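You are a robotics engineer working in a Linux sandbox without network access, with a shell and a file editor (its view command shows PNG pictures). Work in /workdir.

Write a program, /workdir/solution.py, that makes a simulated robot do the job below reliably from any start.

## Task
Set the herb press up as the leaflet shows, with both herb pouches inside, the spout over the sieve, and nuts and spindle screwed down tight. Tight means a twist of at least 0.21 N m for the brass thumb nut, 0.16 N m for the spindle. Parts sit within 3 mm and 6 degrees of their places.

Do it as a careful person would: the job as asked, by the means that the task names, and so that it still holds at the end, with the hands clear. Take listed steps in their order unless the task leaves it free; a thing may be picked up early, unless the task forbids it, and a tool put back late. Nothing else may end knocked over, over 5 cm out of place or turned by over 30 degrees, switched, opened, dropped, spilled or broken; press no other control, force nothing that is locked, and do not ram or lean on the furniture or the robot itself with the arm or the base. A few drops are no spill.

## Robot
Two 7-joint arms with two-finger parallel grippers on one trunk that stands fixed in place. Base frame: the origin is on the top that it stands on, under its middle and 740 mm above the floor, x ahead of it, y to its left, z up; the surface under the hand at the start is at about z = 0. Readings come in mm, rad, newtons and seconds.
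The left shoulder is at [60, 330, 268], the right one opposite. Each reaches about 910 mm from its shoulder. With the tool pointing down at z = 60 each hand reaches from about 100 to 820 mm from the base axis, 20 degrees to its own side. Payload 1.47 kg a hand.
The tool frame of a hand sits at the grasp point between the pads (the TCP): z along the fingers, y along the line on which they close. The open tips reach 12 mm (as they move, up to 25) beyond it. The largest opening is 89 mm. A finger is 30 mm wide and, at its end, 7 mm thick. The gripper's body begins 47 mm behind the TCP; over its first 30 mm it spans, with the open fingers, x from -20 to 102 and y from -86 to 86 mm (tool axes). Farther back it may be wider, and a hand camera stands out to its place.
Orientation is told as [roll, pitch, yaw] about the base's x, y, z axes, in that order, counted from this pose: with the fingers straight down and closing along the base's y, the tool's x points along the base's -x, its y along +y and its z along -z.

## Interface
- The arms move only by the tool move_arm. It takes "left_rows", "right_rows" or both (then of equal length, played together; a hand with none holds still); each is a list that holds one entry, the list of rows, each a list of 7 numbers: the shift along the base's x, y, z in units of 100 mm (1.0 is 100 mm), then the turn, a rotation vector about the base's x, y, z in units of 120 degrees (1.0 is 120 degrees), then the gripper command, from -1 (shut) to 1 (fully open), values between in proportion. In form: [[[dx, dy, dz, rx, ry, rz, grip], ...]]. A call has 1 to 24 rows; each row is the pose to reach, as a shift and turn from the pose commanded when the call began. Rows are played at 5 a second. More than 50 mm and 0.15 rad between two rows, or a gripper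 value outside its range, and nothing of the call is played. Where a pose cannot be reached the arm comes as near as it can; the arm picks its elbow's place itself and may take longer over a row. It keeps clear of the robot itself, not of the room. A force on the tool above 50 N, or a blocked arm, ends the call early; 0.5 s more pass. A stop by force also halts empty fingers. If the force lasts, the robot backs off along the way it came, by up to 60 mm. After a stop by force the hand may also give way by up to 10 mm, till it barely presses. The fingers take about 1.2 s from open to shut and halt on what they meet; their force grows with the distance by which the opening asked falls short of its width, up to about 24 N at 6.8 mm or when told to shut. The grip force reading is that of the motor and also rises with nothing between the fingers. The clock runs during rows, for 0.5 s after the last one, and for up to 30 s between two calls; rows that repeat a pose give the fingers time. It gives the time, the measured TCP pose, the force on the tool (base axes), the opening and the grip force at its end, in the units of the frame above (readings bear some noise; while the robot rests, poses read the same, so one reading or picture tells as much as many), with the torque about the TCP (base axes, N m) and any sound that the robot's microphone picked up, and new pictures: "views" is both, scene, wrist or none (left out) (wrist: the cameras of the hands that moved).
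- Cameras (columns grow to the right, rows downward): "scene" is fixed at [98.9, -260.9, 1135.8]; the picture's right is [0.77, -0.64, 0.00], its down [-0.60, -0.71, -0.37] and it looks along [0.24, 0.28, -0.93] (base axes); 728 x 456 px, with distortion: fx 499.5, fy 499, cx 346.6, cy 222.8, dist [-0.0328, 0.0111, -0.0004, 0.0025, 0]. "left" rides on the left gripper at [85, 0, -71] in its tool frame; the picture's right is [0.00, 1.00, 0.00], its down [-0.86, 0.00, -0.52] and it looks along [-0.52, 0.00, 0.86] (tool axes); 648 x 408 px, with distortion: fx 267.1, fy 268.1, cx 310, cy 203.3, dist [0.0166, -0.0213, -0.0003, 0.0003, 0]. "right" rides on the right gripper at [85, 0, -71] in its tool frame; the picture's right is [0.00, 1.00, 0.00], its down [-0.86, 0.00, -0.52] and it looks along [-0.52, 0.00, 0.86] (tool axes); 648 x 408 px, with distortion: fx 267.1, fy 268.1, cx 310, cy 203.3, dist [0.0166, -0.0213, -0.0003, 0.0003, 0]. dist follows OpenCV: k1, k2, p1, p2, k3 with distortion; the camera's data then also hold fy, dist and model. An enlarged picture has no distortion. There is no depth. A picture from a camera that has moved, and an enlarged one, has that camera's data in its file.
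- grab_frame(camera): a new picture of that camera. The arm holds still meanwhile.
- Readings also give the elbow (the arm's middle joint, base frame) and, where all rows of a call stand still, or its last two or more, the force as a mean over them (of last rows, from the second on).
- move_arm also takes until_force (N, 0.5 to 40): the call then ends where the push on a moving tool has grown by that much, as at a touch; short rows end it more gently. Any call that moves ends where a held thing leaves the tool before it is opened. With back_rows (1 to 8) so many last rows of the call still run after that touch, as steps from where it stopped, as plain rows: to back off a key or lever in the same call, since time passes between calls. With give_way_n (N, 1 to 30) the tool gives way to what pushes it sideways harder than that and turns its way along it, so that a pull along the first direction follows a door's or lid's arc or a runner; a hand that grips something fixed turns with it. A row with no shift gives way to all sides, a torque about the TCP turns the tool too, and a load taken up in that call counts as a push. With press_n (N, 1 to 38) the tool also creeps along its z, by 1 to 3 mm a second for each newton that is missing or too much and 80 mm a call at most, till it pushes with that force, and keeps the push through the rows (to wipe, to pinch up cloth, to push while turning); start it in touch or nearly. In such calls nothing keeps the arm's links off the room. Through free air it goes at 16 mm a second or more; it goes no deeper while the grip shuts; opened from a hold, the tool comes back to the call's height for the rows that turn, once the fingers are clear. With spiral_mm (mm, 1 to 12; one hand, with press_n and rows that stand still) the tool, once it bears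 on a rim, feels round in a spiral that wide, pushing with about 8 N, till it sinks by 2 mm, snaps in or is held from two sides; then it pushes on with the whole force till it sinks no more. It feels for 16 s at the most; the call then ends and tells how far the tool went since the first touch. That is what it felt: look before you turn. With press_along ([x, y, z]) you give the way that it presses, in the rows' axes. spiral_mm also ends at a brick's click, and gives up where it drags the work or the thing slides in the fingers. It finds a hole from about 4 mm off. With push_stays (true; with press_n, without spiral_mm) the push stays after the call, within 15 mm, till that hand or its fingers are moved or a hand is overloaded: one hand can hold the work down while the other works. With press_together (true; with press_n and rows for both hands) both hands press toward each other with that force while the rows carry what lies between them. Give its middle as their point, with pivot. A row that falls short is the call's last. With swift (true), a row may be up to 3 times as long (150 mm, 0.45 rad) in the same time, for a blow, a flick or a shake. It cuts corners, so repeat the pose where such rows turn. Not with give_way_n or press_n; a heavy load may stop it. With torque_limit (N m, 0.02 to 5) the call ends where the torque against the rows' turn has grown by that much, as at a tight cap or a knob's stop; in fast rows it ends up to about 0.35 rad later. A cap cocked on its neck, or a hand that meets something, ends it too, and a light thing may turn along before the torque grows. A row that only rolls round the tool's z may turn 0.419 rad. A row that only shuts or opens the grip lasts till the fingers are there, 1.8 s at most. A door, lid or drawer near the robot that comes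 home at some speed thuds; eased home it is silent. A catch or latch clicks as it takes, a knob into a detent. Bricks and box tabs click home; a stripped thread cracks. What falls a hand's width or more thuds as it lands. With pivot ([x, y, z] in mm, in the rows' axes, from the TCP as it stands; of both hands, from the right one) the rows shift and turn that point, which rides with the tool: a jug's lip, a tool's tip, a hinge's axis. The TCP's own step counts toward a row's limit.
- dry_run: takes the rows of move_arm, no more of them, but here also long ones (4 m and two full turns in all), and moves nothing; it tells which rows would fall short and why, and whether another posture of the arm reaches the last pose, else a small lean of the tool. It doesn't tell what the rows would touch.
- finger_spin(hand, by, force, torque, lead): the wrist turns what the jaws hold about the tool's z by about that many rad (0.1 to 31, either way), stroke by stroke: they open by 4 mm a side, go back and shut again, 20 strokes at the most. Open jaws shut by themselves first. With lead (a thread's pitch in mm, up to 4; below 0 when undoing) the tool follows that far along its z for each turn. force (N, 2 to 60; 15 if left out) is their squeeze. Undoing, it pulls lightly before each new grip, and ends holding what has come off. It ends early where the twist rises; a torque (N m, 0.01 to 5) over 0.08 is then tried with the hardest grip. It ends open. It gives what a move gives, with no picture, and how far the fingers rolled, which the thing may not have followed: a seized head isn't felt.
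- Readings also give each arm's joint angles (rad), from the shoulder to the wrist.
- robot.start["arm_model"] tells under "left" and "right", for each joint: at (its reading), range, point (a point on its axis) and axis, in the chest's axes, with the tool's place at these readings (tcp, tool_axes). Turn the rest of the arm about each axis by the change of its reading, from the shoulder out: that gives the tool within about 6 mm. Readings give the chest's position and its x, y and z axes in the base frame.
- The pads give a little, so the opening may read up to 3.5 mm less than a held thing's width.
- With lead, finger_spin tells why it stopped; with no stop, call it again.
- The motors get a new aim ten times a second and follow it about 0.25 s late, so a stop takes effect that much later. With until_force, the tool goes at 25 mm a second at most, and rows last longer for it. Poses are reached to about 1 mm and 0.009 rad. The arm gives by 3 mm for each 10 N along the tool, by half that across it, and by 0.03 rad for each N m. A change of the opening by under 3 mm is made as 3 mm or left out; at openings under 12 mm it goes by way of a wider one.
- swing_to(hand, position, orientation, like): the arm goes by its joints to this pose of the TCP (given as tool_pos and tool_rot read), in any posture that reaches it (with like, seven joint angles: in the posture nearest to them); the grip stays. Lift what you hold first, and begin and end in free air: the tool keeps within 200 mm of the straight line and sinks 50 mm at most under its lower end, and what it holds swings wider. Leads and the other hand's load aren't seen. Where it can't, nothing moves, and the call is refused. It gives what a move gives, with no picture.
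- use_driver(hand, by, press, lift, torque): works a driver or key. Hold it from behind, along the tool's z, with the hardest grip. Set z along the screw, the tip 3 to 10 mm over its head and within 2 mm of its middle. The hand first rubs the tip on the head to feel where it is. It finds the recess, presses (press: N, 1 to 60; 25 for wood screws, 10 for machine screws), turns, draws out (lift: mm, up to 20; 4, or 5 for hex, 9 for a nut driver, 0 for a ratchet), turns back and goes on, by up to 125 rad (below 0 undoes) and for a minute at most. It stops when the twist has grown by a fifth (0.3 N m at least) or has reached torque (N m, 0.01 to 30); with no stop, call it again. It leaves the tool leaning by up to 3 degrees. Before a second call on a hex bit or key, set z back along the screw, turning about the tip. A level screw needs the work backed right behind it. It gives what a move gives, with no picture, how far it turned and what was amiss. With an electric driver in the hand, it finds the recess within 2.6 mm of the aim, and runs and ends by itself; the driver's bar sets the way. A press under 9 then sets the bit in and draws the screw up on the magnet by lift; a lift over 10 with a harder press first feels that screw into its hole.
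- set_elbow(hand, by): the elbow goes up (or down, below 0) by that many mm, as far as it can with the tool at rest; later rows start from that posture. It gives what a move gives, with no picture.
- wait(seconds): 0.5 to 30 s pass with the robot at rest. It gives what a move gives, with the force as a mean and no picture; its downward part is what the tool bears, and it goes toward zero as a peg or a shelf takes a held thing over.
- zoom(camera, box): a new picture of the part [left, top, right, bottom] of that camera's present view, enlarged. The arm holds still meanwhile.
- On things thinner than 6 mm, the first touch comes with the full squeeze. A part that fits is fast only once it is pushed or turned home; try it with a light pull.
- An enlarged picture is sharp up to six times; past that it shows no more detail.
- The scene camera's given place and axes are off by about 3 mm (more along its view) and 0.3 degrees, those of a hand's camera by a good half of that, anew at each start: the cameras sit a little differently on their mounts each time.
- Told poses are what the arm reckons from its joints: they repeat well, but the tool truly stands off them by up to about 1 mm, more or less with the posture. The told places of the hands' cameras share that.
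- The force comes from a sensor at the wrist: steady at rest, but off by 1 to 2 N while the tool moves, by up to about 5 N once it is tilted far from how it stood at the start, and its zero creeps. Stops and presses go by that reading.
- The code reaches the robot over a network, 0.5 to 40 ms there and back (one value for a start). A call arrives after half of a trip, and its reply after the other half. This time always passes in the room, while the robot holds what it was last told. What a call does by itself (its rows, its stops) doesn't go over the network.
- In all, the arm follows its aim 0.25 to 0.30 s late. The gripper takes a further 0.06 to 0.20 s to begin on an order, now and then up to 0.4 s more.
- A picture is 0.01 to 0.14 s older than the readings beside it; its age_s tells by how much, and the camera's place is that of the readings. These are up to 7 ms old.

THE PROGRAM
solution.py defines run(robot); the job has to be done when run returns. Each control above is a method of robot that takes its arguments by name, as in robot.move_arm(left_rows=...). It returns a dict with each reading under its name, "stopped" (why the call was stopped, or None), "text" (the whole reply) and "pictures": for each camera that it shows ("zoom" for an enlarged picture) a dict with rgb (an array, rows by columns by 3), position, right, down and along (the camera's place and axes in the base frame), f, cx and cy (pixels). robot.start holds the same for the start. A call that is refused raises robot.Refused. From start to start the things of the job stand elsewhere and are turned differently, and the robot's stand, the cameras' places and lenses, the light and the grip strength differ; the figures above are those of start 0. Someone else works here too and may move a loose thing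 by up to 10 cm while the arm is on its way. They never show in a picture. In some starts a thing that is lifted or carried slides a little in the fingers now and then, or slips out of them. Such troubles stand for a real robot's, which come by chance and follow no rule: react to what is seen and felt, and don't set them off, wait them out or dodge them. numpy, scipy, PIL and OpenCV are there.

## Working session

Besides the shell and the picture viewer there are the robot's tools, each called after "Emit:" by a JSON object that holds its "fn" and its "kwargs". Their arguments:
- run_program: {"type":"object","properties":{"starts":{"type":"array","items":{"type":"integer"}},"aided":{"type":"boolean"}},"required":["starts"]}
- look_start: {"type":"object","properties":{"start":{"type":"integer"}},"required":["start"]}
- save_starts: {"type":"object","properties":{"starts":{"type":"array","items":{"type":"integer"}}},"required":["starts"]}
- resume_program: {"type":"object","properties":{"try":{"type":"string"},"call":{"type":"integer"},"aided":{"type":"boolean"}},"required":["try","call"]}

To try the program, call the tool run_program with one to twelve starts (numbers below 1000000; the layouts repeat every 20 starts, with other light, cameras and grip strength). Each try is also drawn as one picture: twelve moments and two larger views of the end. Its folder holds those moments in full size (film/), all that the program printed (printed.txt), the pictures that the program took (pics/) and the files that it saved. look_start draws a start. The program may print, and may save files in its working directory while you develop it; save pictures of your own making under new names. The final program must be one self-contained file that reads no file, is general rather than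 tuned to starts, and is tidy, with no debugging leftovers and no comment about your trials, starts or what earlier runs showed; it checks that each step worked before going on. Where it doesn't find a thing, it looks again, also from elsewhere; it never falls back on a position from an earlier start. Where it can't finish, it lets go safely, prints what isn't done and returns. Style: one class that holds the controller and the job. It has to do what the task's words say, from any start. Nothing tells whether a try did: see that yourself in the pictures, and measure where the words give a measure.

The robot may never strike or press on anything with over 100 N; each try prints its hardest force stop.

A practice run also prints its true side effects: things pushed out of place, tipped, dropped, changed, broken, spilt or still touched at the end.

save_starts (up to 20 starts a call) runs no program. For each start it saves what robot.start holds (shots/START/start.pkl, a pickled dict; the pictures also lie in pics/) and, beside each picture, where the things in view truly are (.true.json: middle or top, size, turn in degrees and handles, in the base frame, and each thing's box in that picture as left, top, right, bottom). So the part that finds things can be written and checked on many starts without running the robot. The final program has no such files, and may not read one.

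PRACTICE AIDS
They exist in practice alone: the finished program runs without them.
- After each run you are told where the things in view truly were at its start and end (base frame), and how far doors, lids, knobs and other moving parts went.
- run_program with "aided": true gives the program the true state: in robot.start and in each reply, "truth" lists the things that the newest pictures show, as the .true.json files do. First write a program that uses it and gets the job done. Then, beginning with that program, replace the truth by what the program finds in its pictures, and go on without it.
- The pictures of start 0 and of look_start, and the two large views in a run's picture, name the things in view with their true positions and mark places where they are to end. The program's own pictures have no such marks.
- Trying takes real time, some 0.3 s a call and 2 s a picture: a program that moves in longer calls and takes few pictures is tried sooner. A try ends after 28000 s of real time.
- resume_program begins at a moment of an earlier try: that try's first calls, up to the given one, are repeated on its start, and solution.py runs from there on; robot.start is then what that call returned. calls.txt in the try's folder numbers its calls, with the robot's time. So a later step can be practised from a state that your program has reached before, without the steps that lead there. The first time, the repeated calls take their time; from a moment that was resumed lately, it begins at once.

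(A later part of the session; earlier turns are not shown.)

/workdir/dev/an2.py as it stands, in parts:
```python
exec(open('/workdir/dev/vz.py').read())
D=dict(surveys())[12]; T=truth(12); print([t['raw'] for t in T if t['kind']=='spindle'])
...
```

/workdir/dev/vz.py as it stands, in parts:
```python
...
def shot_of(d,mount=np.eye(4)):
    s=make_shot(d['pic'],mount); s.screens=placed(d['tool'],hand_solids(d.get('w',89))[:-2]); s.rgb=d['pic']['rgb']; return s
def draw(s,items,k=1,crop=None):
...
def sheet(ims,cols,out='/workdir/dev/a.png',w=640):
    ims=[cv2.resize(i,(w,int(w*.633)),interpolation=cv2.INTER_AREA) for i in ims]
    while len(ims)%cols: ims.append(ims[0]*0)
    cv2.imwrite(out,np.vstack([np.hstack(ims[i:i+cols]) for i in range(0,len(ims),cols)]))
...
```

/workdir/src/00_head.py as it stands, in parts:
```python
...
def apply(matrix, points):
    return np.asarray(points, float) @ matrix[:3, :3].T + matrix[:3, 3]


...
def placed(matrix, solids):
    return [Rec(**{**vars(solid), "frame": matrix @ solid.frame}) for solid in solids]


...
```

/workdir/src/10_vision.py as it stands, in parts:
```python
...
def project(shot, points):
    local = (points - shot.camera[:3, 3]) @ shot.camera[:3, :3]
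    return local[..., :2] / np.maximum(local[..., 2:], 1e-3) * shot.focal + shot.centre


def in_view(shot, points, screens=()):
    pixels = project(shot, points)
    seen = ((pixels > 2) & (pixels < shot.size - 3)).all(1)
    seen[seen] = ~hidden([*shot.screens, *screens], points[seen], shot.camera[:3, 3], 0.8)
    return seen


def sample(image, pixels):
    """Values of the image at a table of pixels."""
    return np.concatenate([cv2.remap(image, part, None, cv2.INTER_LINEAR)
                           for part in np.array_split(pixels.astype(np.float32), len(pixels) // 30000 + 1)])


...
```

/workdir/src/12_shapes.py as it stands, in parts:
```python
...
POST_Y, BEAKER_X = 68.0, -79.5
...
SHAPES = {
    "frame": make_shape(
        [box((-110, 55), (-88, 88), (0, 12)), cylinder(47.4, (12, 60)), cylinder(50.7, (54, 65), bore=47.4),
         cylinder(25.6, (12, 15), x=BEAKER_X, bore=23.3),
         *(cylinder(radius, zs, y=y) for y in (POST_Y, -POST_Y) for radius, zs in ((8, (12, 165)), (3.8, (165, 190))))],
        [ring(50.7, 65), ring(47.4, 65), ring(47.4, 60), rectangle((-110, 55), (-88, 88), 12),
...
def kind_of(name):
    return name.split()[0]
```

```bash
cd /workdir; for n in 0 1 6 12; do echo == $n; grep -v -E "found|\[shot" runs/009_start$n/log.txt; done; grep found runs/009_start12/log.txt
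```

```text
== 0
18 calibrated left [395.76 -60.92  -0.02] [-0.1   0.05 -0.21] [0.72 0.73 0.75]
18 mount [ 0.43 -1.    2.27] [0.11 0.1  0.02]
30 calibrated right [395.83 -60.15   0.01] [-0.03 -0.02  0.12] [0.72 0.72 0.74]
30 mount [-0.42  1.42  1.82] [ 0.2  -0.1  -0.07]
30 STEP beaker
30 take beaker right 31 15 [1.46 0.21 0.   2.11 0.   0.82 2.16] [ 0.81 -0.05  0.    2.59  0.    0.61  0.81]
64    seen [112.05 158.41  -0.02] [0.12 0.03 0.03] 0.86
70    grip 0.0 18.4 [ 0.1  0.1 -0.1] [ 0.56 -0.32  0.67]
== 1
23 calibrated left [345.83  39.66  -0.04] [-0.03  0.08 -0.03] [0.71 0.7  0.7 ]
23 mount [ 0.56 -2.26 -1.38] [-0.01  0.14  0.1 ]
36 calibrated right [345.88  40.17   0.02] [-0.   -0.04  0.17] [0.71 0.71 0.74]
36 mount [-0.15 -1.07  3.03] [-0.02  0.    0.03]
36 STEP beaker
36 take beaker right 50 15 [1.36 0.19 0.   2.14 0.   0.81 1.02] [ 1.06  0.1   0.    2.4  -0.    0.64  1.06]
73    seen [158.46 145.97  -0.1 ] [-0.85  0.86 -0.08] 0.85
80    grip 43.5 27.2 [-0.1 -0.4  0.2] [ 0.15 -0.57 -0.14]
81    lifted 43.5 [-0.1  0.  -0.2]
88    load [1.13 0.13 0.39] [0.1  0.38 0.  ] 0.68
88    frame [-0.33  0.42  0.44] [ 0.02  0.01 -0.04] 0.56
90    above [ 0.35 -0.28  7.34]
90   call move_arm stopped in row 6 (right hand): the force on the tool changed by as much as was asked; the commanded pose now lies on the row's line, as far along as the tool go
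92    down [0.65 0.12 2.34] [0.2 0.1 0.3] 43.2
94    load [-0.15 -0.04  0.22] [0.06 0.19 0.  ] 0.7
94    frame [-0.35  0.26  0.38] [ 0.01  0.01 -0.06] 0.57
97    above [-0.42 -0.26  6.69]
97   call move_arm stopped in row 7 (right hand): the force on the tool changed by as much as was asked; the commanded pose now lies on the row's line, as far along as the tool go
98    down [-0.02 -0.16  1.99] [0.7 0.  0.5] 42.9
116    spiral [ 0.48 -0.46  1.89] t: 115.5
left_tool_pos: [314.3, 277.5, 330.0]
left_tool_rot: [0.0, 0.002, 0.85]
left_ft_force: [0.2, 0.0, 0.1]
left_mean force: [0.1, -0.03, -0.07]
left_moment: [0.0, 0.04, 0.0]
left_grip_width: 88.8
left_finger_force: 0.0
left_joint angles: [0.176, -0.754, 0.017, 2.377, 0.012, 1.518, -2.103]
left_e
118    load [ 0.08 -0.05  0.17] [0.04 0.34 0.  ] 0.68
118    frame [-0.25  0.4   0.66] [ 0.03  0.   -0.03] 0.53
120    above [-0.38 -0.64  4.94]
120   call move_arm stopped in row 6 (right hand): the force on the tool changed by as much as was asked; the commanded pose now lies on the row's line, as far along as the tool go
122    down [ 0.02 -0.74  1.54] [-0.2  0.1  0.4] 42.9
139    spiral [ 0.02 -0.04  1.14] t: 138.9
left_tool_pos: [314.3, 277.6, 330.0]
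left_tool_rot: [0.0, 0.002, 0.85]
left_ft_force: [0.2, 0.0, -0.1]
left_mean force: [0.15, -0.07, -0.12]
left_moment: [0.0, 0.04, 0.0]
left_grip_width: 88.8
left_finger_force: 0.1
left_joint angles: [0.178, -0.754, 0.016, 2.377, 0.012, 1.518, -2.103]
left
142    frame [-0.23 -0.07 -0.09] [-0.01  0.03 -0.06] 0.58
142    beaker [-81.77   0.03  12.03] 0.49
142 STEP sieve
== 6
20 calibrated left [394.88 -59.77  -0.05] [0.   0.11 0.12] [0.69 0.7  0.71]
20 mount [-0.95 -1.59  0.77] [-0.11 -0.   -0.02]
32 calibrated right [395.31 -60.2   -0.06] [-0.06  0.13  0.13] [0.65 0.68 0.71]
32 mount [-0.59  0.14  1.06] [-0.1   0.12  0.14]
71 STEP beaker
71 take beaker left 37 15 [ 0.17 -0.47  0.    2.82 -0.    0.79 -2.62] [ 0.99  0.22  0.    2.24 -0.    0.68 -2.15]
107    seen [344.77 281.25  -0.51] [ 0.17  0.35 -0.5 ] 0.85
114    grip 43.2 22.3 [-0.2 -0.2  0.4] [-0.29  0.03  0.27]
116    lifted 43.2 [ 0.   0.  -0.1]
123    load [0.23 0.25 0.05] [ 0.02  0.12 -0.  ] 0.72
123    frame [0.91 0.42 0.11] [-0.01  0.    0.06] 0.6
126    above [0.   0.22 6.83]
126   call move_arm stopped in row 6 (left hand): the force on the tool changed by as much as was asked; the commanded pose now lies on the row's line, as far along as the tool got
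128    down [0.4  0.02 2.33] [ 0.  -0.3  0.5] 43.2
130    load [-0.08  0.02  0.01] [-0.02  0.03  0.  ] 0.73
130    frame [0.2  0.27 0.08] [0.01 0.02 0.02] 0.62
132    above [0.   0.43 6.82]
132   call move_arm stopped in row 7 (left hand): the force on the tool changed by as much as was asked; the commanded pose now lies on the row's line, as far along as the tool got
134    down [0.2  0.23 2.32] [-0.1 -0.2  0.5] 43.2
134   call move_arm stopped in row 2 (left hand): it sank and bears again, or is held from two sides; the commanded pose is now the measured one
148    spiral [-1.4  -0.67  2.22] t: 148.5
left_tool_pos: [314.4, -61.1, 55.1]
left_tool_rot: [0.005, -0.019, 0.082]
left_ft_force: [-0.1, -0.2, 0.6]
left_mean force: [-0.47, 0.04, 4.81]
left_moment: [0.04, 0.01, 0.0]
left_grip_width: 43.2
left_finger_force: 22.5
left_joint angles: [0.941, 0.271, 0.058, 2.257, -0.059, 0.611, -2.014]
150    load [-0.27  0.02 -0.09] [0.08 0.23 0.  ] 0.76
150    frame [ 0.71  0.98 -0.  ] [-0.01  0.01  0.05] 0.61
153    above [ 0.02 -0.46  6.82]
153   call move_arm stopped in row 6 (left hand): the force on the tool changed by as much as was asked; the commanded pose now lies on the row's line, as far along as the tool got
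155    down [ 0.52 -0.86  2.32] [0.  0.  0.7] 43.2
155   call move_arm stopped in row 2 (left hand): it sank and bears again, or is held from two sides; the commanded pose is now the measured one
164    spiral [-0.88  1.24  2.42] t: 164.3
left_tool_pos: [315.0, -58.6, 55.1]
left_tool_rot: [-0.011, -0.014, 0.045]
left_ft_force: [0.5, -0.8, 0.8]
left_mean force: [-0.1, -0.25, 4.5]
left_moment: [0.01, -0.04, 0.0]
left_grip_width: 42.9
left_finger_force: 21.8
left_joint angles: [0.899, 0.26, 0.093, 2.276, -0.052, 0.59, -2.065]
l
== 12
19 calibrated left [396.25 -60.34   0.02] [ 0.13 -0.04 -0.1 ] [0.72 0.73 0.75]
19 mount [1.63 0.94 0.13] [ 0.13 -0.03 -0.  ]
32 calibrated right [396.13 -59.5   -0.04] [ 0.07  0.09 -0.14] [0.7  0.73 0.72]
32 mount [-0.92 -0.97 -0.18] [-0.07 -0.04 -0.02]
32 STEP crossbar
32 take crossbar right 46 48 [ 0.05 -0.42  0.    2.83 -0.    0.73  2.9 ] [ 0.62 -0.02  0.    2.02 -0.    1.14  2.19]
60    seen [ 350.22 -316.62   -0.17] [-0.19 -0.74 -0.08] 0.9
67    grip 28.1 22.1 [ 0.9  0.3 -0.6] [-0.14  0.22  0.1 ]
69    lifted 28.1 [ 0.6  0.2 -2.3]
75    load [-0.49 -0.37  0.06] [0.   0.29 0.04] 0.83
75    frame [ 0.36 -0.25  0.33] [ 0.05  0.05 -0.01] 0.8
78    above [-0.06 -0.62 29.04]
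78   call move_arm stopped in row 24 (right hand): the force on the tool changed by as much as was asked; the commanded pose now lies on the row's line, as far along as the tool g
84    down [-0.66 -0.32 -0.66] [ 0.5  0.7 -2.4] 28.1
86    frame [-0.07 -0.36 -0.05] [0.01 0.02 0.05] 0.78
86    crossbar [  0.13  -0.74 164.92] 0.84
86 STEP nut 1
86 take nut 1 right 21 15 [ 0.2   0.06  0.    2.34 -0.    0.74  1.94] [ 0.54 -0.27  0.    2.27 -0.    1.13  1.94]
92    seen [ 485.97 -245.25   30.  ] [0.09 0.12 0.  ] 0.5
3 found frame [397.57 -58.51   0.29] 0.76
8 found leaflet [ 551.55 -317.73    0.15] 0.89
8 found block [ 483.13 -347.08    0.24] 0.69
32 found block [ 483.66 -346.07   -0.02] 0.73
32 found plunger [ 284.16 -222.55   -0.04] 0.93
32 found crossbar [ 350.41 -315.88   -0.09] 0.93
32 found pouch 1 [354.5  274.83  -0.01] 0.89
32 found disc [123.62 148.81  -0.07] 0.87
32 found beaker [675.23  48.08  -0.03] 0.86
32 found pouch 2 [613.13 245.21   0.02] 0.85
32 found nut 1 [ 485.87 -245.37   30.  ] 0.83
32 found nut 2 [ 486.31 -295.06   29.98] 0.82
32 found sieve [273.13 204.15  -0.02] 0.76
32 found spindle [ 481.19 -346.77    4.06] 0.76
32 found pan [411.35 101.09  -0.06] 0.75
32 found sleeve [524.9   27.11   0.19] 0.73
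```

```bash
cd /workdir; cat > dev/show.py <<'EOF'
# usage: show.py run shots [cols] [scale] [raw]
exec(open('/workdir/dev/vz.py').read())
K=pickle.load(open(glob.glob(f'/workdir/runs/{sys.argv[1]}*/kept.pkl')[0],'rb'))
ims=[]
for i in map(int,sys.argv[2].split(',')):
    d=K[i]; s=shot_of(d,d['mount'])
    items=[] if 'raw' in sys.argv else d['items']
    sol=lambda but:[x for n,P in list(d['places'].items())+list(d['items']) if n!=but and n not in('leaflet',) for x in placed(P,SHAPES[kind_of(n)].solids)]
    im=draw(s,[(SHAPES[kind_of(n)],P,sol(n)) for n,P in items],2); cv2.putText(im,str(i),(5,30),0,1,(0,255,255),2); ims.append(im)
sheet(ims,int(sys.argv[3]) if len(sys.argv)>3 else 2,w=int(sys.argv[4]) if len(sys.argv)>4 else 900)
EOF
grep -n "shot" runs/009_start1/log.txt | tail -6; python dev/show.py 009_start1/ 14,15,17,18; cp dev/a.png dev/b.png; python dev/show.py 009_start12/ 15,16,17 2
```

```text
21:36   [shot 15 ]
39:73   [shot 16 ]
43:88   [shot 17 ]
49:94   [shot 18 ]
65:118   [shot 19 ]
81:142   [shot 20 ]Traceback (most recent call last):
  File "/workdir/dev/show.py", line 3, in <module>
    K=pickle.load(open(glob.glob(f'/workdir/runs/{sys.argv[1]}*/kept.pkl')[0],'rb'))
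                       ~~~~~~~~~~~~~~~~~~~~~~~~~~~~~~~~~~~~~~~~~~~~~~~~~~~^^^
IndexError: list index out of range
Traceback (most recent call last):
  File "/workdir/dev/show.py", line 3, in <module>
    K=pickle.load(open(glob.glob(f'/workdir/runs/{sys.argv[1]}*/kept.pkl')[0],'rb'))
                       ~~~~~~~~~~~~~~~~~~~~~~~~~~~~~~~~~~~~~~~~~~~~~~~~~~~^^^
IndexError: list index out of range
```

View /workdir/dev/b.png

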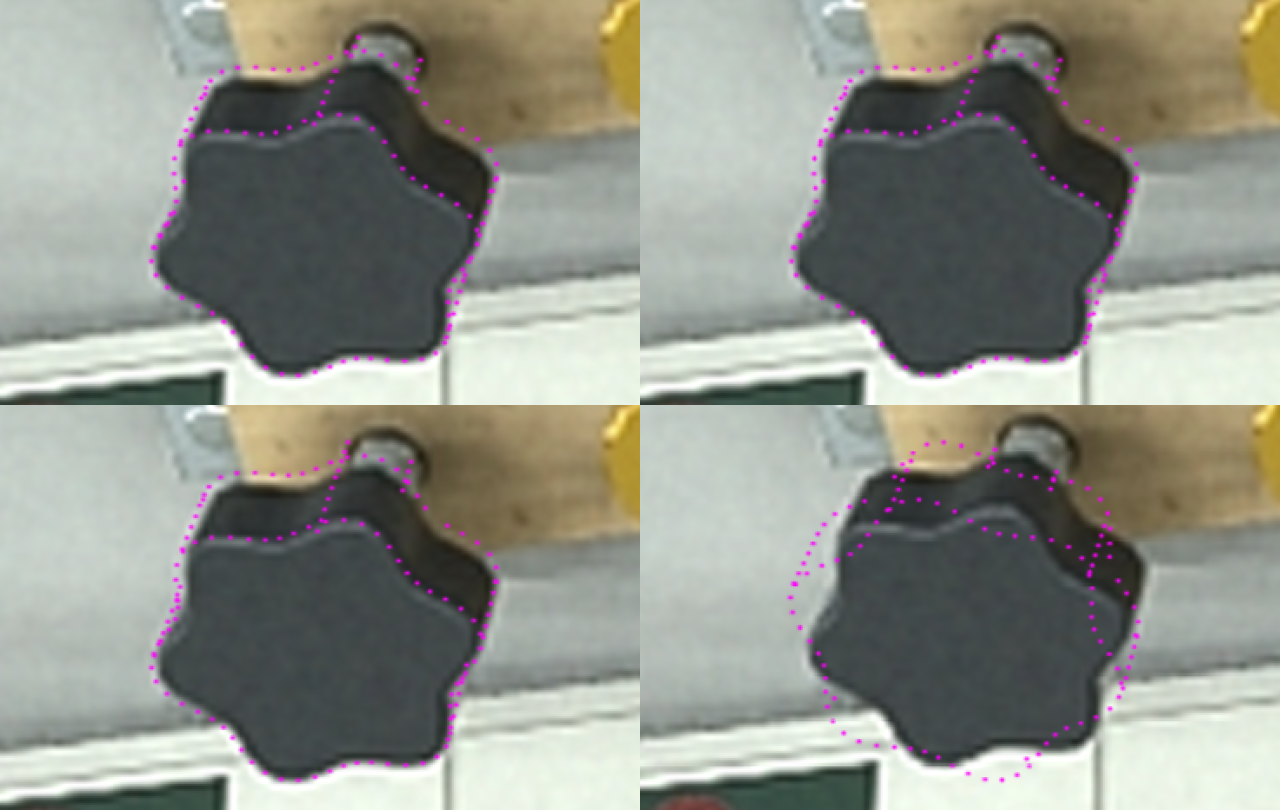

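View /workdir/dev/a.png

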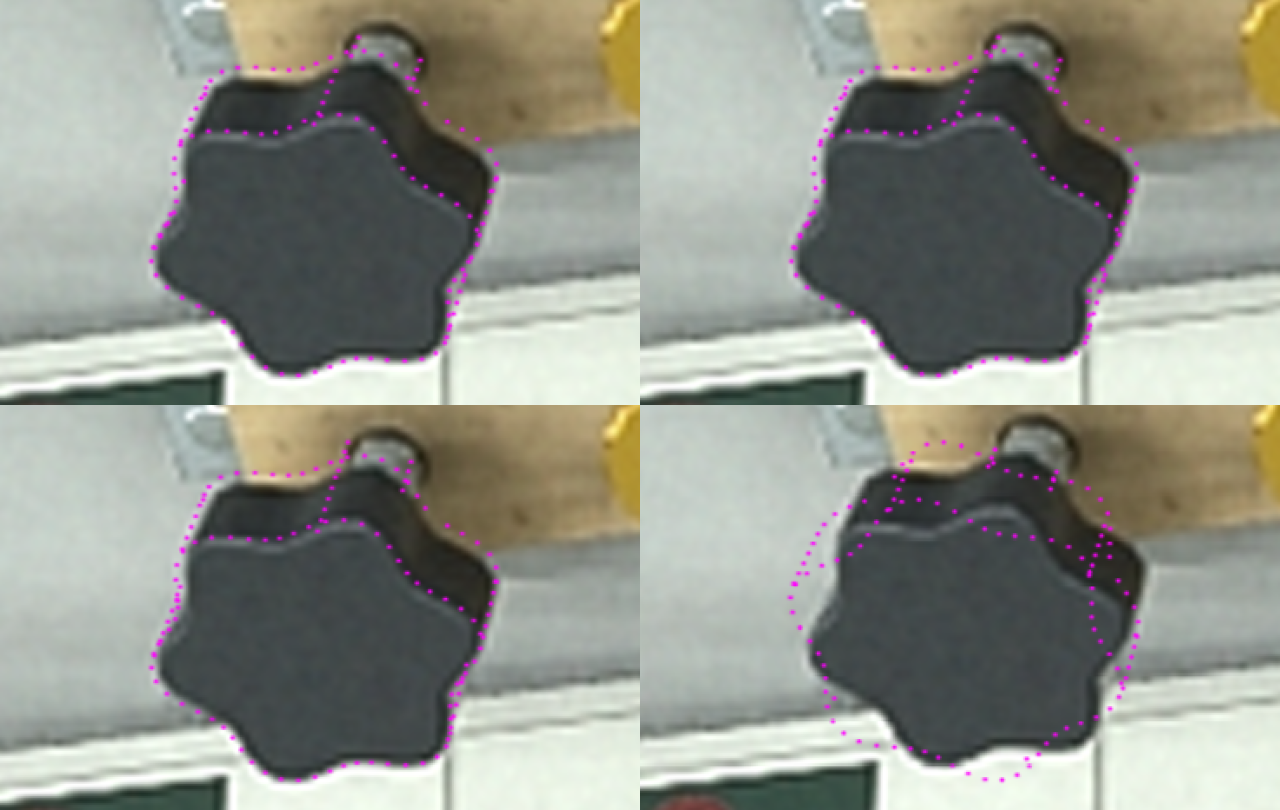

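View /workdir/runs/009_start1/film.png

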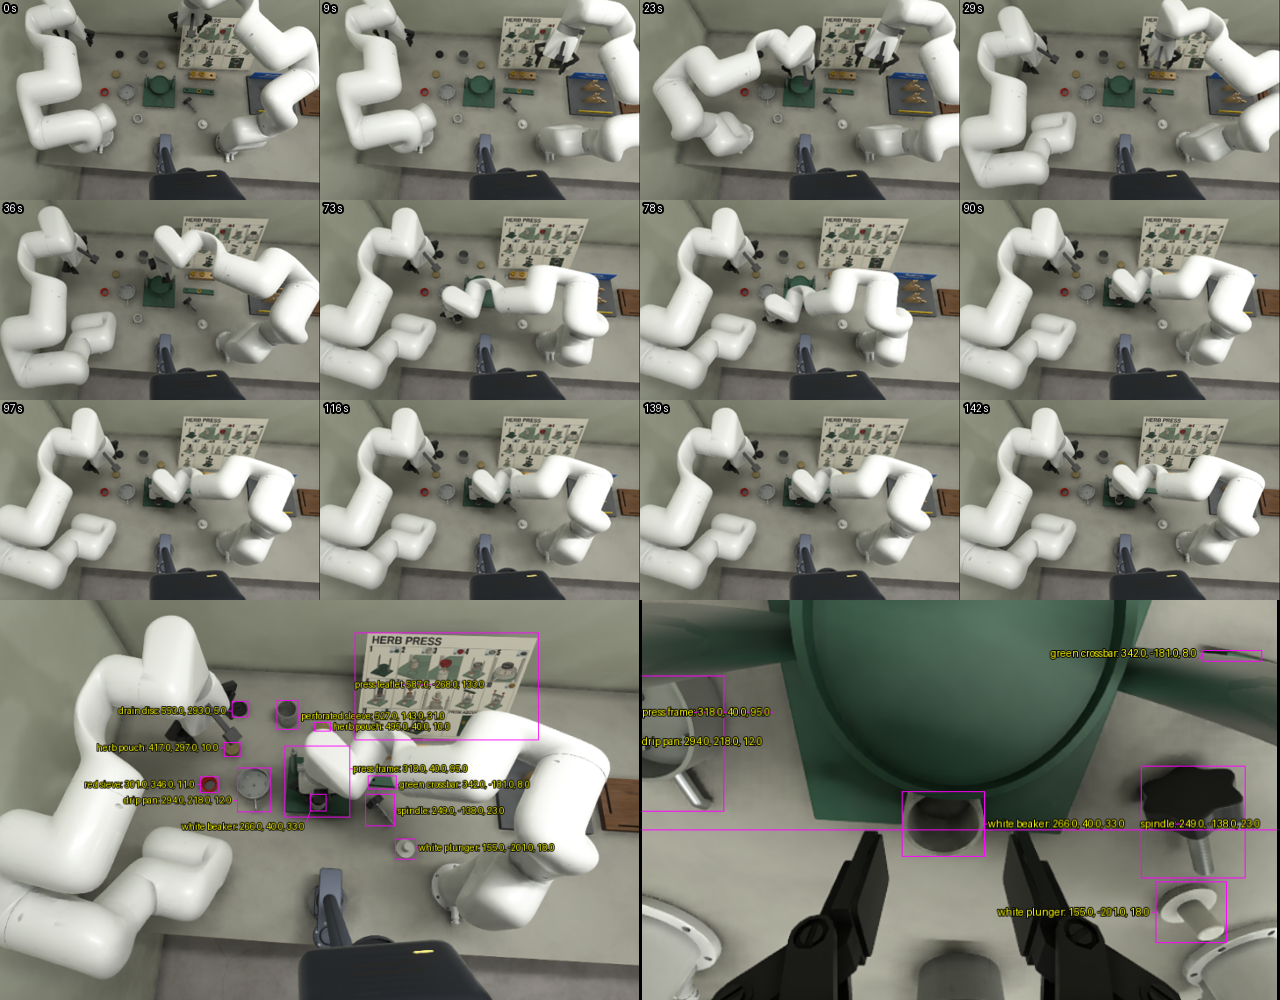

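```bash
cd /workdir; sed -i "s#glob.glob(f'/workdir/runs/{sys.argv\[1\]}\*/kept.pkl')\[0\]#f'/workdir/runs/{sys.argv[1]}/kept.pkl'#" dev/show.py; python dev/show.py 009_start6 16,17,18,15; cp dev/a.png dev/b.png; python dev/show.py 009_start12 15,16,17,14 2; grep shot runs/009_start12/log.txt | tail -4
```

```text
60   [shot 14 ]
75   [shot 15 ]
86   [shot 16 ]
92   [shot 17 ]
```

View /workdir/dev/b.png

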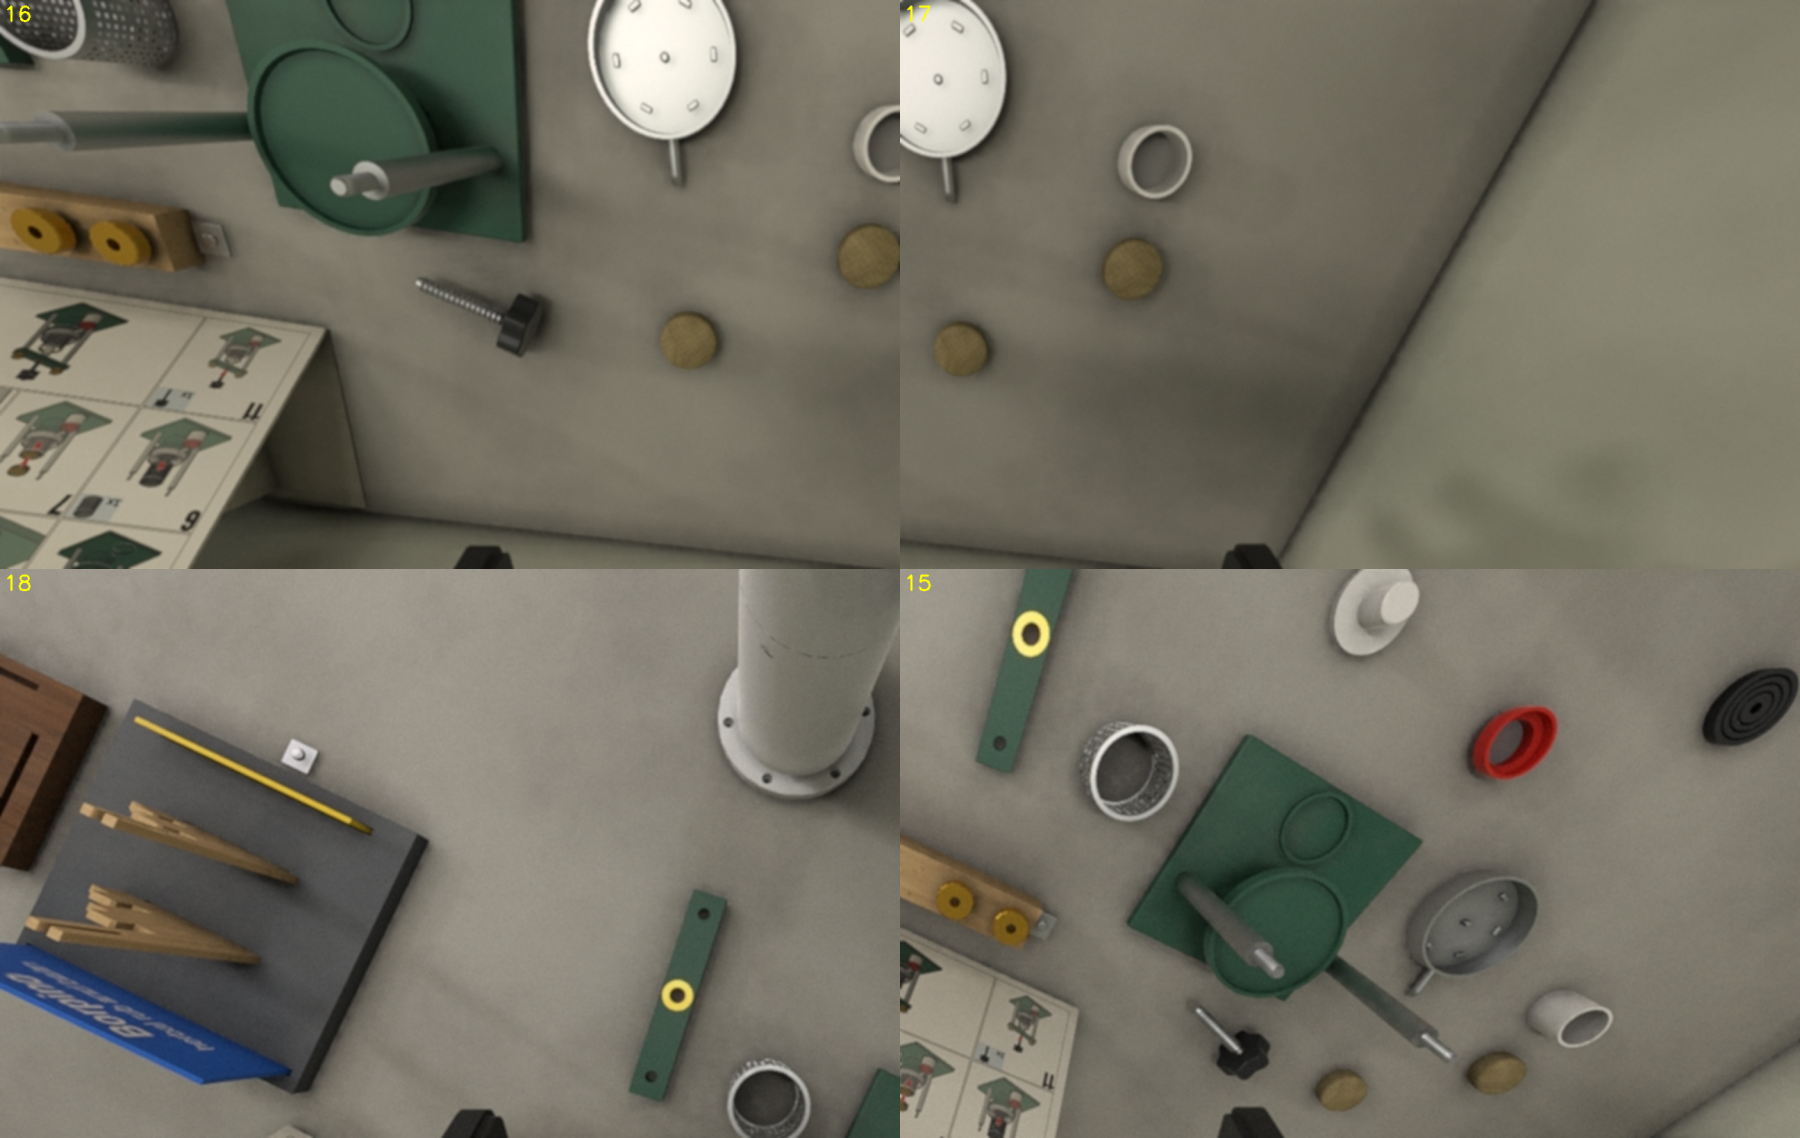

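View /workdir/dev/a.png

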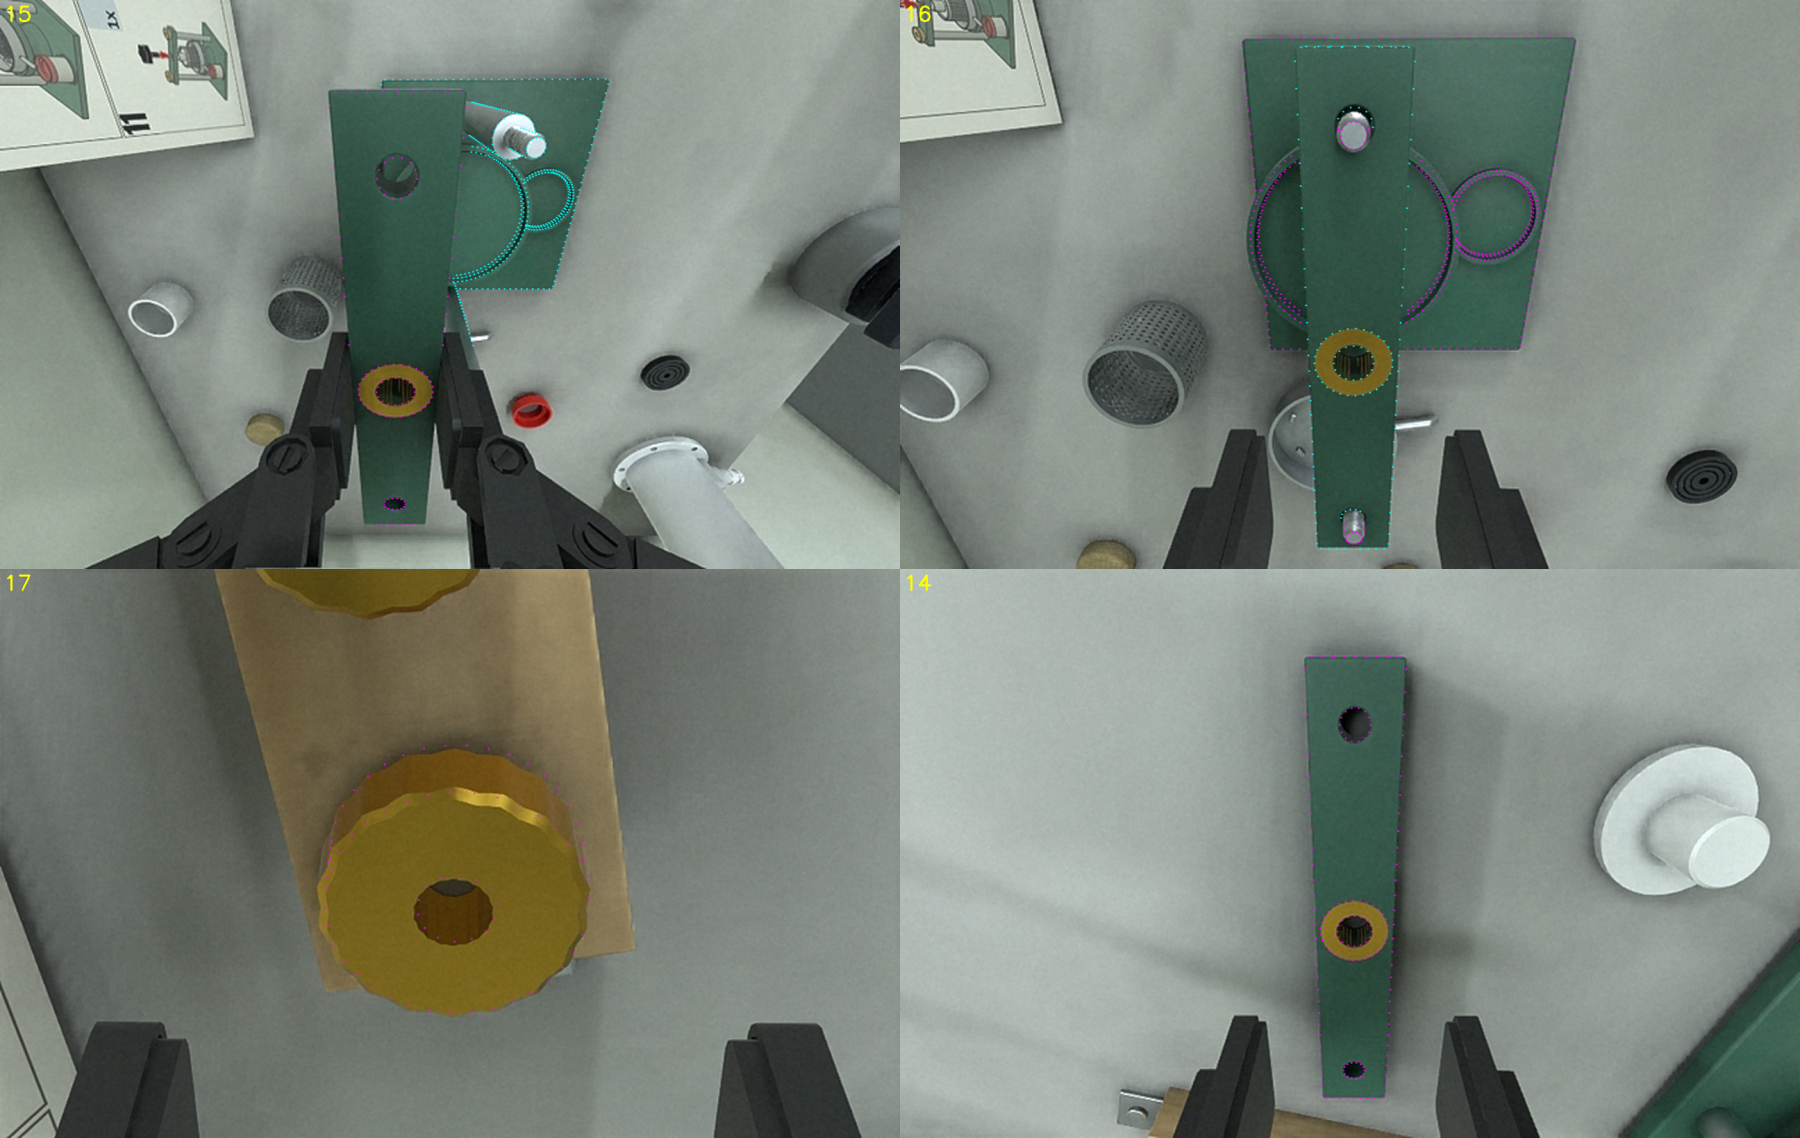

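```bash
cd /workdir; grep -E "found|shot" runs/009_start6/log.txt | cut -c1-60 | grep -v -E "shot (1?[0-9]) " | head -40 | tr '\n' ';'; python dev/show.py 009_start6 23,24 2
```

```text
2 found frame [393.24 -60.43   0.09] 0.75;7 found leaflet [ 538.37 -351.09    0.04] 0.88;7 found block [ 483.92 -350.05    0.08] 0.83;32 found block [ 485.2 -350.1    0. ] 0.82;32 found sleeve [ 345.37 -221.57    0.15] 0.94;32 found beaker [345.03 280.97   0.02] 0.91;32 found pouch 1 [421.41 288.09  -0.02] 0.88;32 found plunger [ 191.   -119.83    0.01] 0.86;32 found pouch 2 [509.07 158.96   0.03] 0.82;32 found nut 1 [ 484.27 -294.05   30.  ] 0.79;32 found nut 2 [ 484.48 -245.24   29.97] 0.77;32 found disc [114.04 171.43  -0.07] 0.76;32 found spindle [489.89 -50.84  18.56] 0.74;32 found sieve [208.43  33.98  -0.03] 0.72;32 found pan [318.5  124.22   0.04] 0.72;71   [shot 20 ];71   [shot 21 ];71 found sleeve [ 345.36 -221.57    0.15] 0.94;71 found beaker [344.61 280.9   -0.01] 0.91;71 found pouch 1 [421.4  288.06  -0.01] 0.87;71 found plunger [ 191.01 -119.84    0.01] 0.86;71 found pouch 2 [509.16 159.12  -0.01] 0.86;71 found nut 1 [ 484.11 -295.36   29.98] 0.81;71 found nut 2 [ 484.75 -245.16   29.99] 0.81;71 found disc [114.02 171.45  -0.07] 0.77;71 found spindle [489.94 -50.8   18.44] 0.74;71 found pan [318.5  124.23   0.04] 0.72;71 found sieve [208.34  34.02  -0.03] 0.72;71 found crossbar [ 302.8  -320.13    0.01] 0.67;107   [shot 22 ];123   [shot 23 ];130   [shot 24 ];150   [shot 25 ];
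```

View /workdir/dev/a.png

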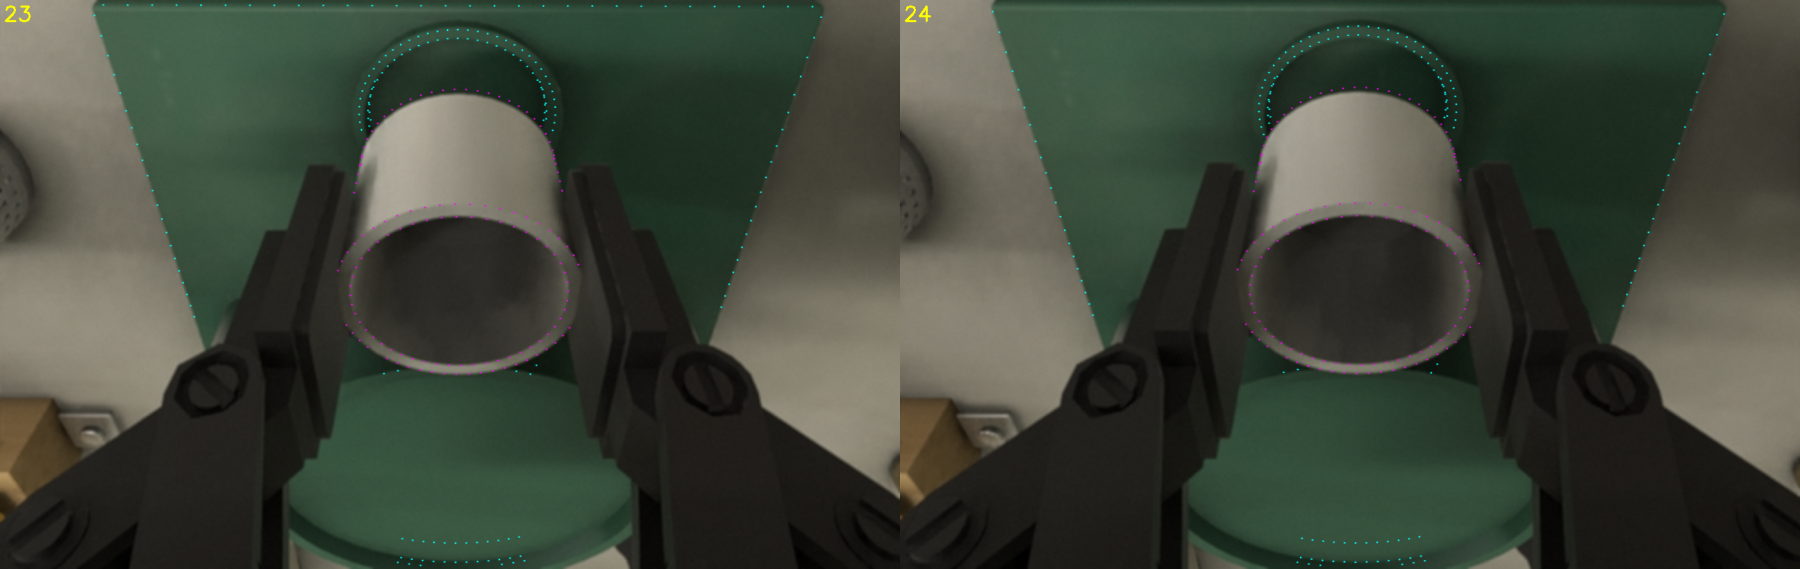

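```bash
cd /workdir; cat > dev/an3.py <<'EOF'
exec(open('/workdir/dev/vz.py').read())
rs=np.arange(18,31,0.1); zs=np.arange(8,24,0.25); A=np.zeros((len(zs),len(rs))); crops=[]
for run in ('009_start1','009_start6','009_start12','009_start0'):
    K=pickle.load(open(f'runs/{run}/kept.pkl','rb'))
    for d in K:
        fr=[P for n,P in d['items'] if n=='frame']
        if not fr or d['held']: continue
        F=fr[0]; s=shot_of(d,d['mount']); scr=placed(F,[x for i,x in enumerate(SHAPES['frame'].solids) if i not in(0,3)])+[x for n,P in list(d['places'].items()) if n in('beaker','crossbar') for x in placed(P,SHAPES[n].solids)]
        a=np.linspace(0,6.283,120,endpoint=False); u=np.c_[np.cos(a),np.sin(a),0*a]
        ok=in_view(s,apply(F,u*24+[BEAKER_X,0,15]),scr)
        if ok.sum()<30: continue
        g=s.image.mean(2)
        for i,z in enumerate(zs):
            P=apply(F,rs[:,None,None]*u[ok]+[BEAKER_X,0,z]); v=sample(g,project(s,P))
            A[i]+=np.abs(np.gradient(v,axis=0)).sum(1)
        c=project(s,apply(F,[[BEAKER_X,0,15]]))[0]
        if ok.sum()>110:
            im=cv2.getRectSubPix(s.rgb[:,:,::-1].copy(),(110,90),tuple(c)); crops.append(cv2.resize(np.clip(im*2.0,0,255).astype(np.uint8),None,fx=4,fy=4,interpolation=cv2.INTER_CUBIC))
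im=cv2.resize(cv2.applyColorMap((A/A.max()*255).astype(np.uint8)[::-1],cv2.COLORMAP_TURBO),(440,360),interpolation=cv2.INTER_NEAREST)
from scipy.ndimage import maximum_filter
for i,j in zip(*np.nonzero((A==maximum_filter(A,9))&(A>A.max()*.4))): print(zs[i],rs[j].round(1),(A[i,j]/A.max()).round(2))
cv2.imwrite('dev/a.png',np.hstack([im]+crops[-3:]))
EOF
python dev/an3.py
```

```text
8.5 25.7 0.64
12.5 23.8 0.87
15.0 22.8 0.78
18.0 23.9 1.0
21.0 22.5 0.87
```

View /workdir/dev/a.png

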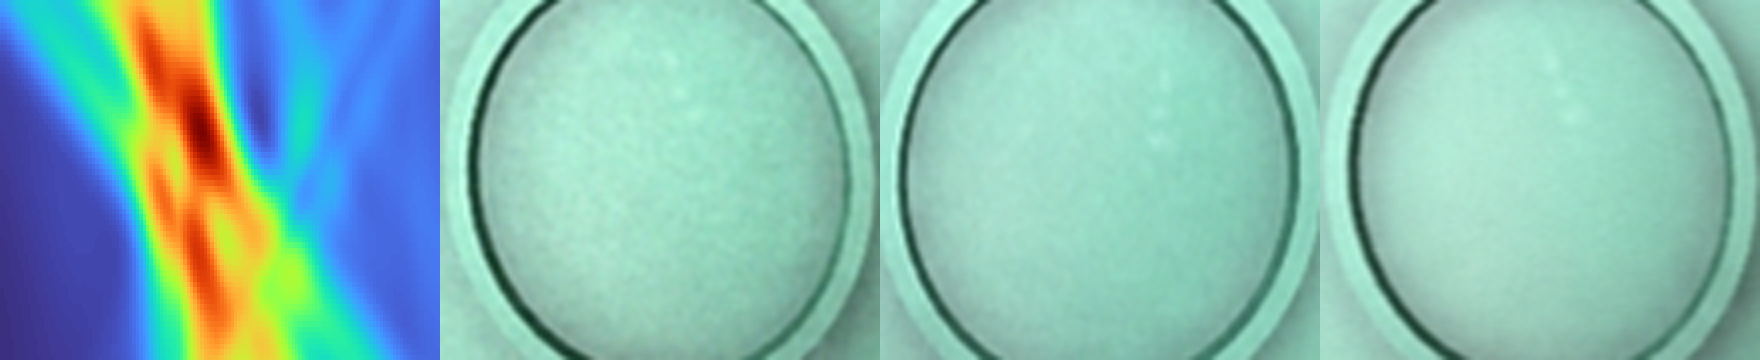

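```bash
cd /workdir; cat > dev/refine.py <<'EOF'
# refine.py kind runs... : least-squares r,z of given rings over all kept sightings
exec(open('/workdir/dev/vz.py').read())
def collect(kind,runs,limit=60):
    out=[]
    for run in runs:
        for f in glob.glob(f'/workdir/runs/{run}/kept.pkl'):
            for d in pickle.load(open(f,'rb')):
                for n,P in d['items']:
                    if kind_of(n)!=kind: continue
                    allp=dict(d['places']); allp.update(dict(d['items']))
                    if d['held'] and d['held']['name'] not in dict(d['items']): allp[d['held']['name']]=d['tool']@d['held']['place']
                    out.append((d,P,[x for m,Q in allp.items() if m!=n for x in placed(Q,SHAPES[kind_of(m)].solids)]))
    idx=np.random.default_rng(0).permutation(len(out))[:limit]
    return [(shot_of(out[i][0],out[i][0]['mount']),)+out[i][1:] for i in idx]
def peaks(data,kind,x,y,rr,zz,top=5):
    sh=SHAPES[kind]; rs=np.arange(*rr,0.1); zs=np.arange(*zz,0.2); A=np.zeros((len(zs),len(rs))); N=A.copy()
    a=np.linspace(0,6.283,60,endpoint=False); u=np.c_[np.cos(a),np.sin(a),0*a]
    for s,P,scr in data:
        g=s.image
        for i,z in enumerate(zs):
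            if i%5==0: ok=in_view(s,apply(P,u*np.mean(rr)+[x,y,z]),scr+placed(P,[so for so in sh.solids if so.frame[2,3]-so.half[2]>z+3]))
            if ok.sum()<4: continue
            v=sample(g,project(s,apply(P,rs[:,None,None]*u[ok]+[x,y,z])))
            A[i]+=np.minimum(np.linalg.norm(np.gradient(v,axis=0),axis=2),0.04).sum(1); N[i]+=ok.sum()
    A/=N.clip(1)
    pk=sorted([(round(A[i,j]*1000,1),round(rs[j],1),round(zs[i],1)) for i,j in zip(*np.nonzero(A==ndimage.maximum_filter(A,(9,7))))],reverse=True)[:top]
    print(kind,(x,y),'power,r,z:',[tuple(map(float,p)) for p in pk])
    return cv2.resize(cv2.applyColorMap((A/A.max()*255).astype(np.uint8)[::-1],cv2.COLORMAP_TURBO),(320,300),interpolation=cv2.INTER_NEAREST)
if __name__=='__main__':
    data=collect('frame',['009_*'])
    ims=[peaks(data,'frame',BEAKER_X,0,(21,30),(9,22)),peaks(data,'frame',0,0,(45,54),(52,70)),peaks(data,'frame',0,POST_Y,(6,10),(160,170)),peaks(data,'frame',0,POST_Y,(1.5,5.5),(184,196)),peaks(data,'frame',0,-POST_Y,(1.5,5.5),(184,196))]
    cv2.imwrite('dev/a.png',np.hstack(ims))
EOF
python dev/refine.py
```

```text
frame (-79.5, 0) power,r,z: [(28.8, 24.1, 18.2), (25.4, 24.2, 11.0), (25.1, 23.5, 13.6), (25.0, 23.0, 14.4), (24.8, 22.5, 21.4)]
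frame (0, 0) power,r,z: [(34.1, 48.4, 68.8), (26.4, 47.7, 63.8), (25.7, 46.9, 65.6), (21.1, 52.3, 62.2), (21.1, 52.1, 68.8)]
frame (0, 68.0) power,r,z: [(30.5, 8.1, 164.8), (11.4, 6.0, 169.0), (11.2, 6.0, 161.0), (9.5, 9.9, 167.8), (8.7, 6.0, 164.6)]
frame (0, 68.0) power,r,z: [(31.7, 3.0, 189.6), (26.5, 4.0, 188.0), (14.2, 2.2, 195.6), (13.9, 2.6, 184.2), (13.1, 1.5, 185.0)]
frame (0, -68.0) power,r,z: [(40.0, 2.9, 189.8), (30.9, 4.0, 188.4), (30.1, 4.3, 185.8)]
```

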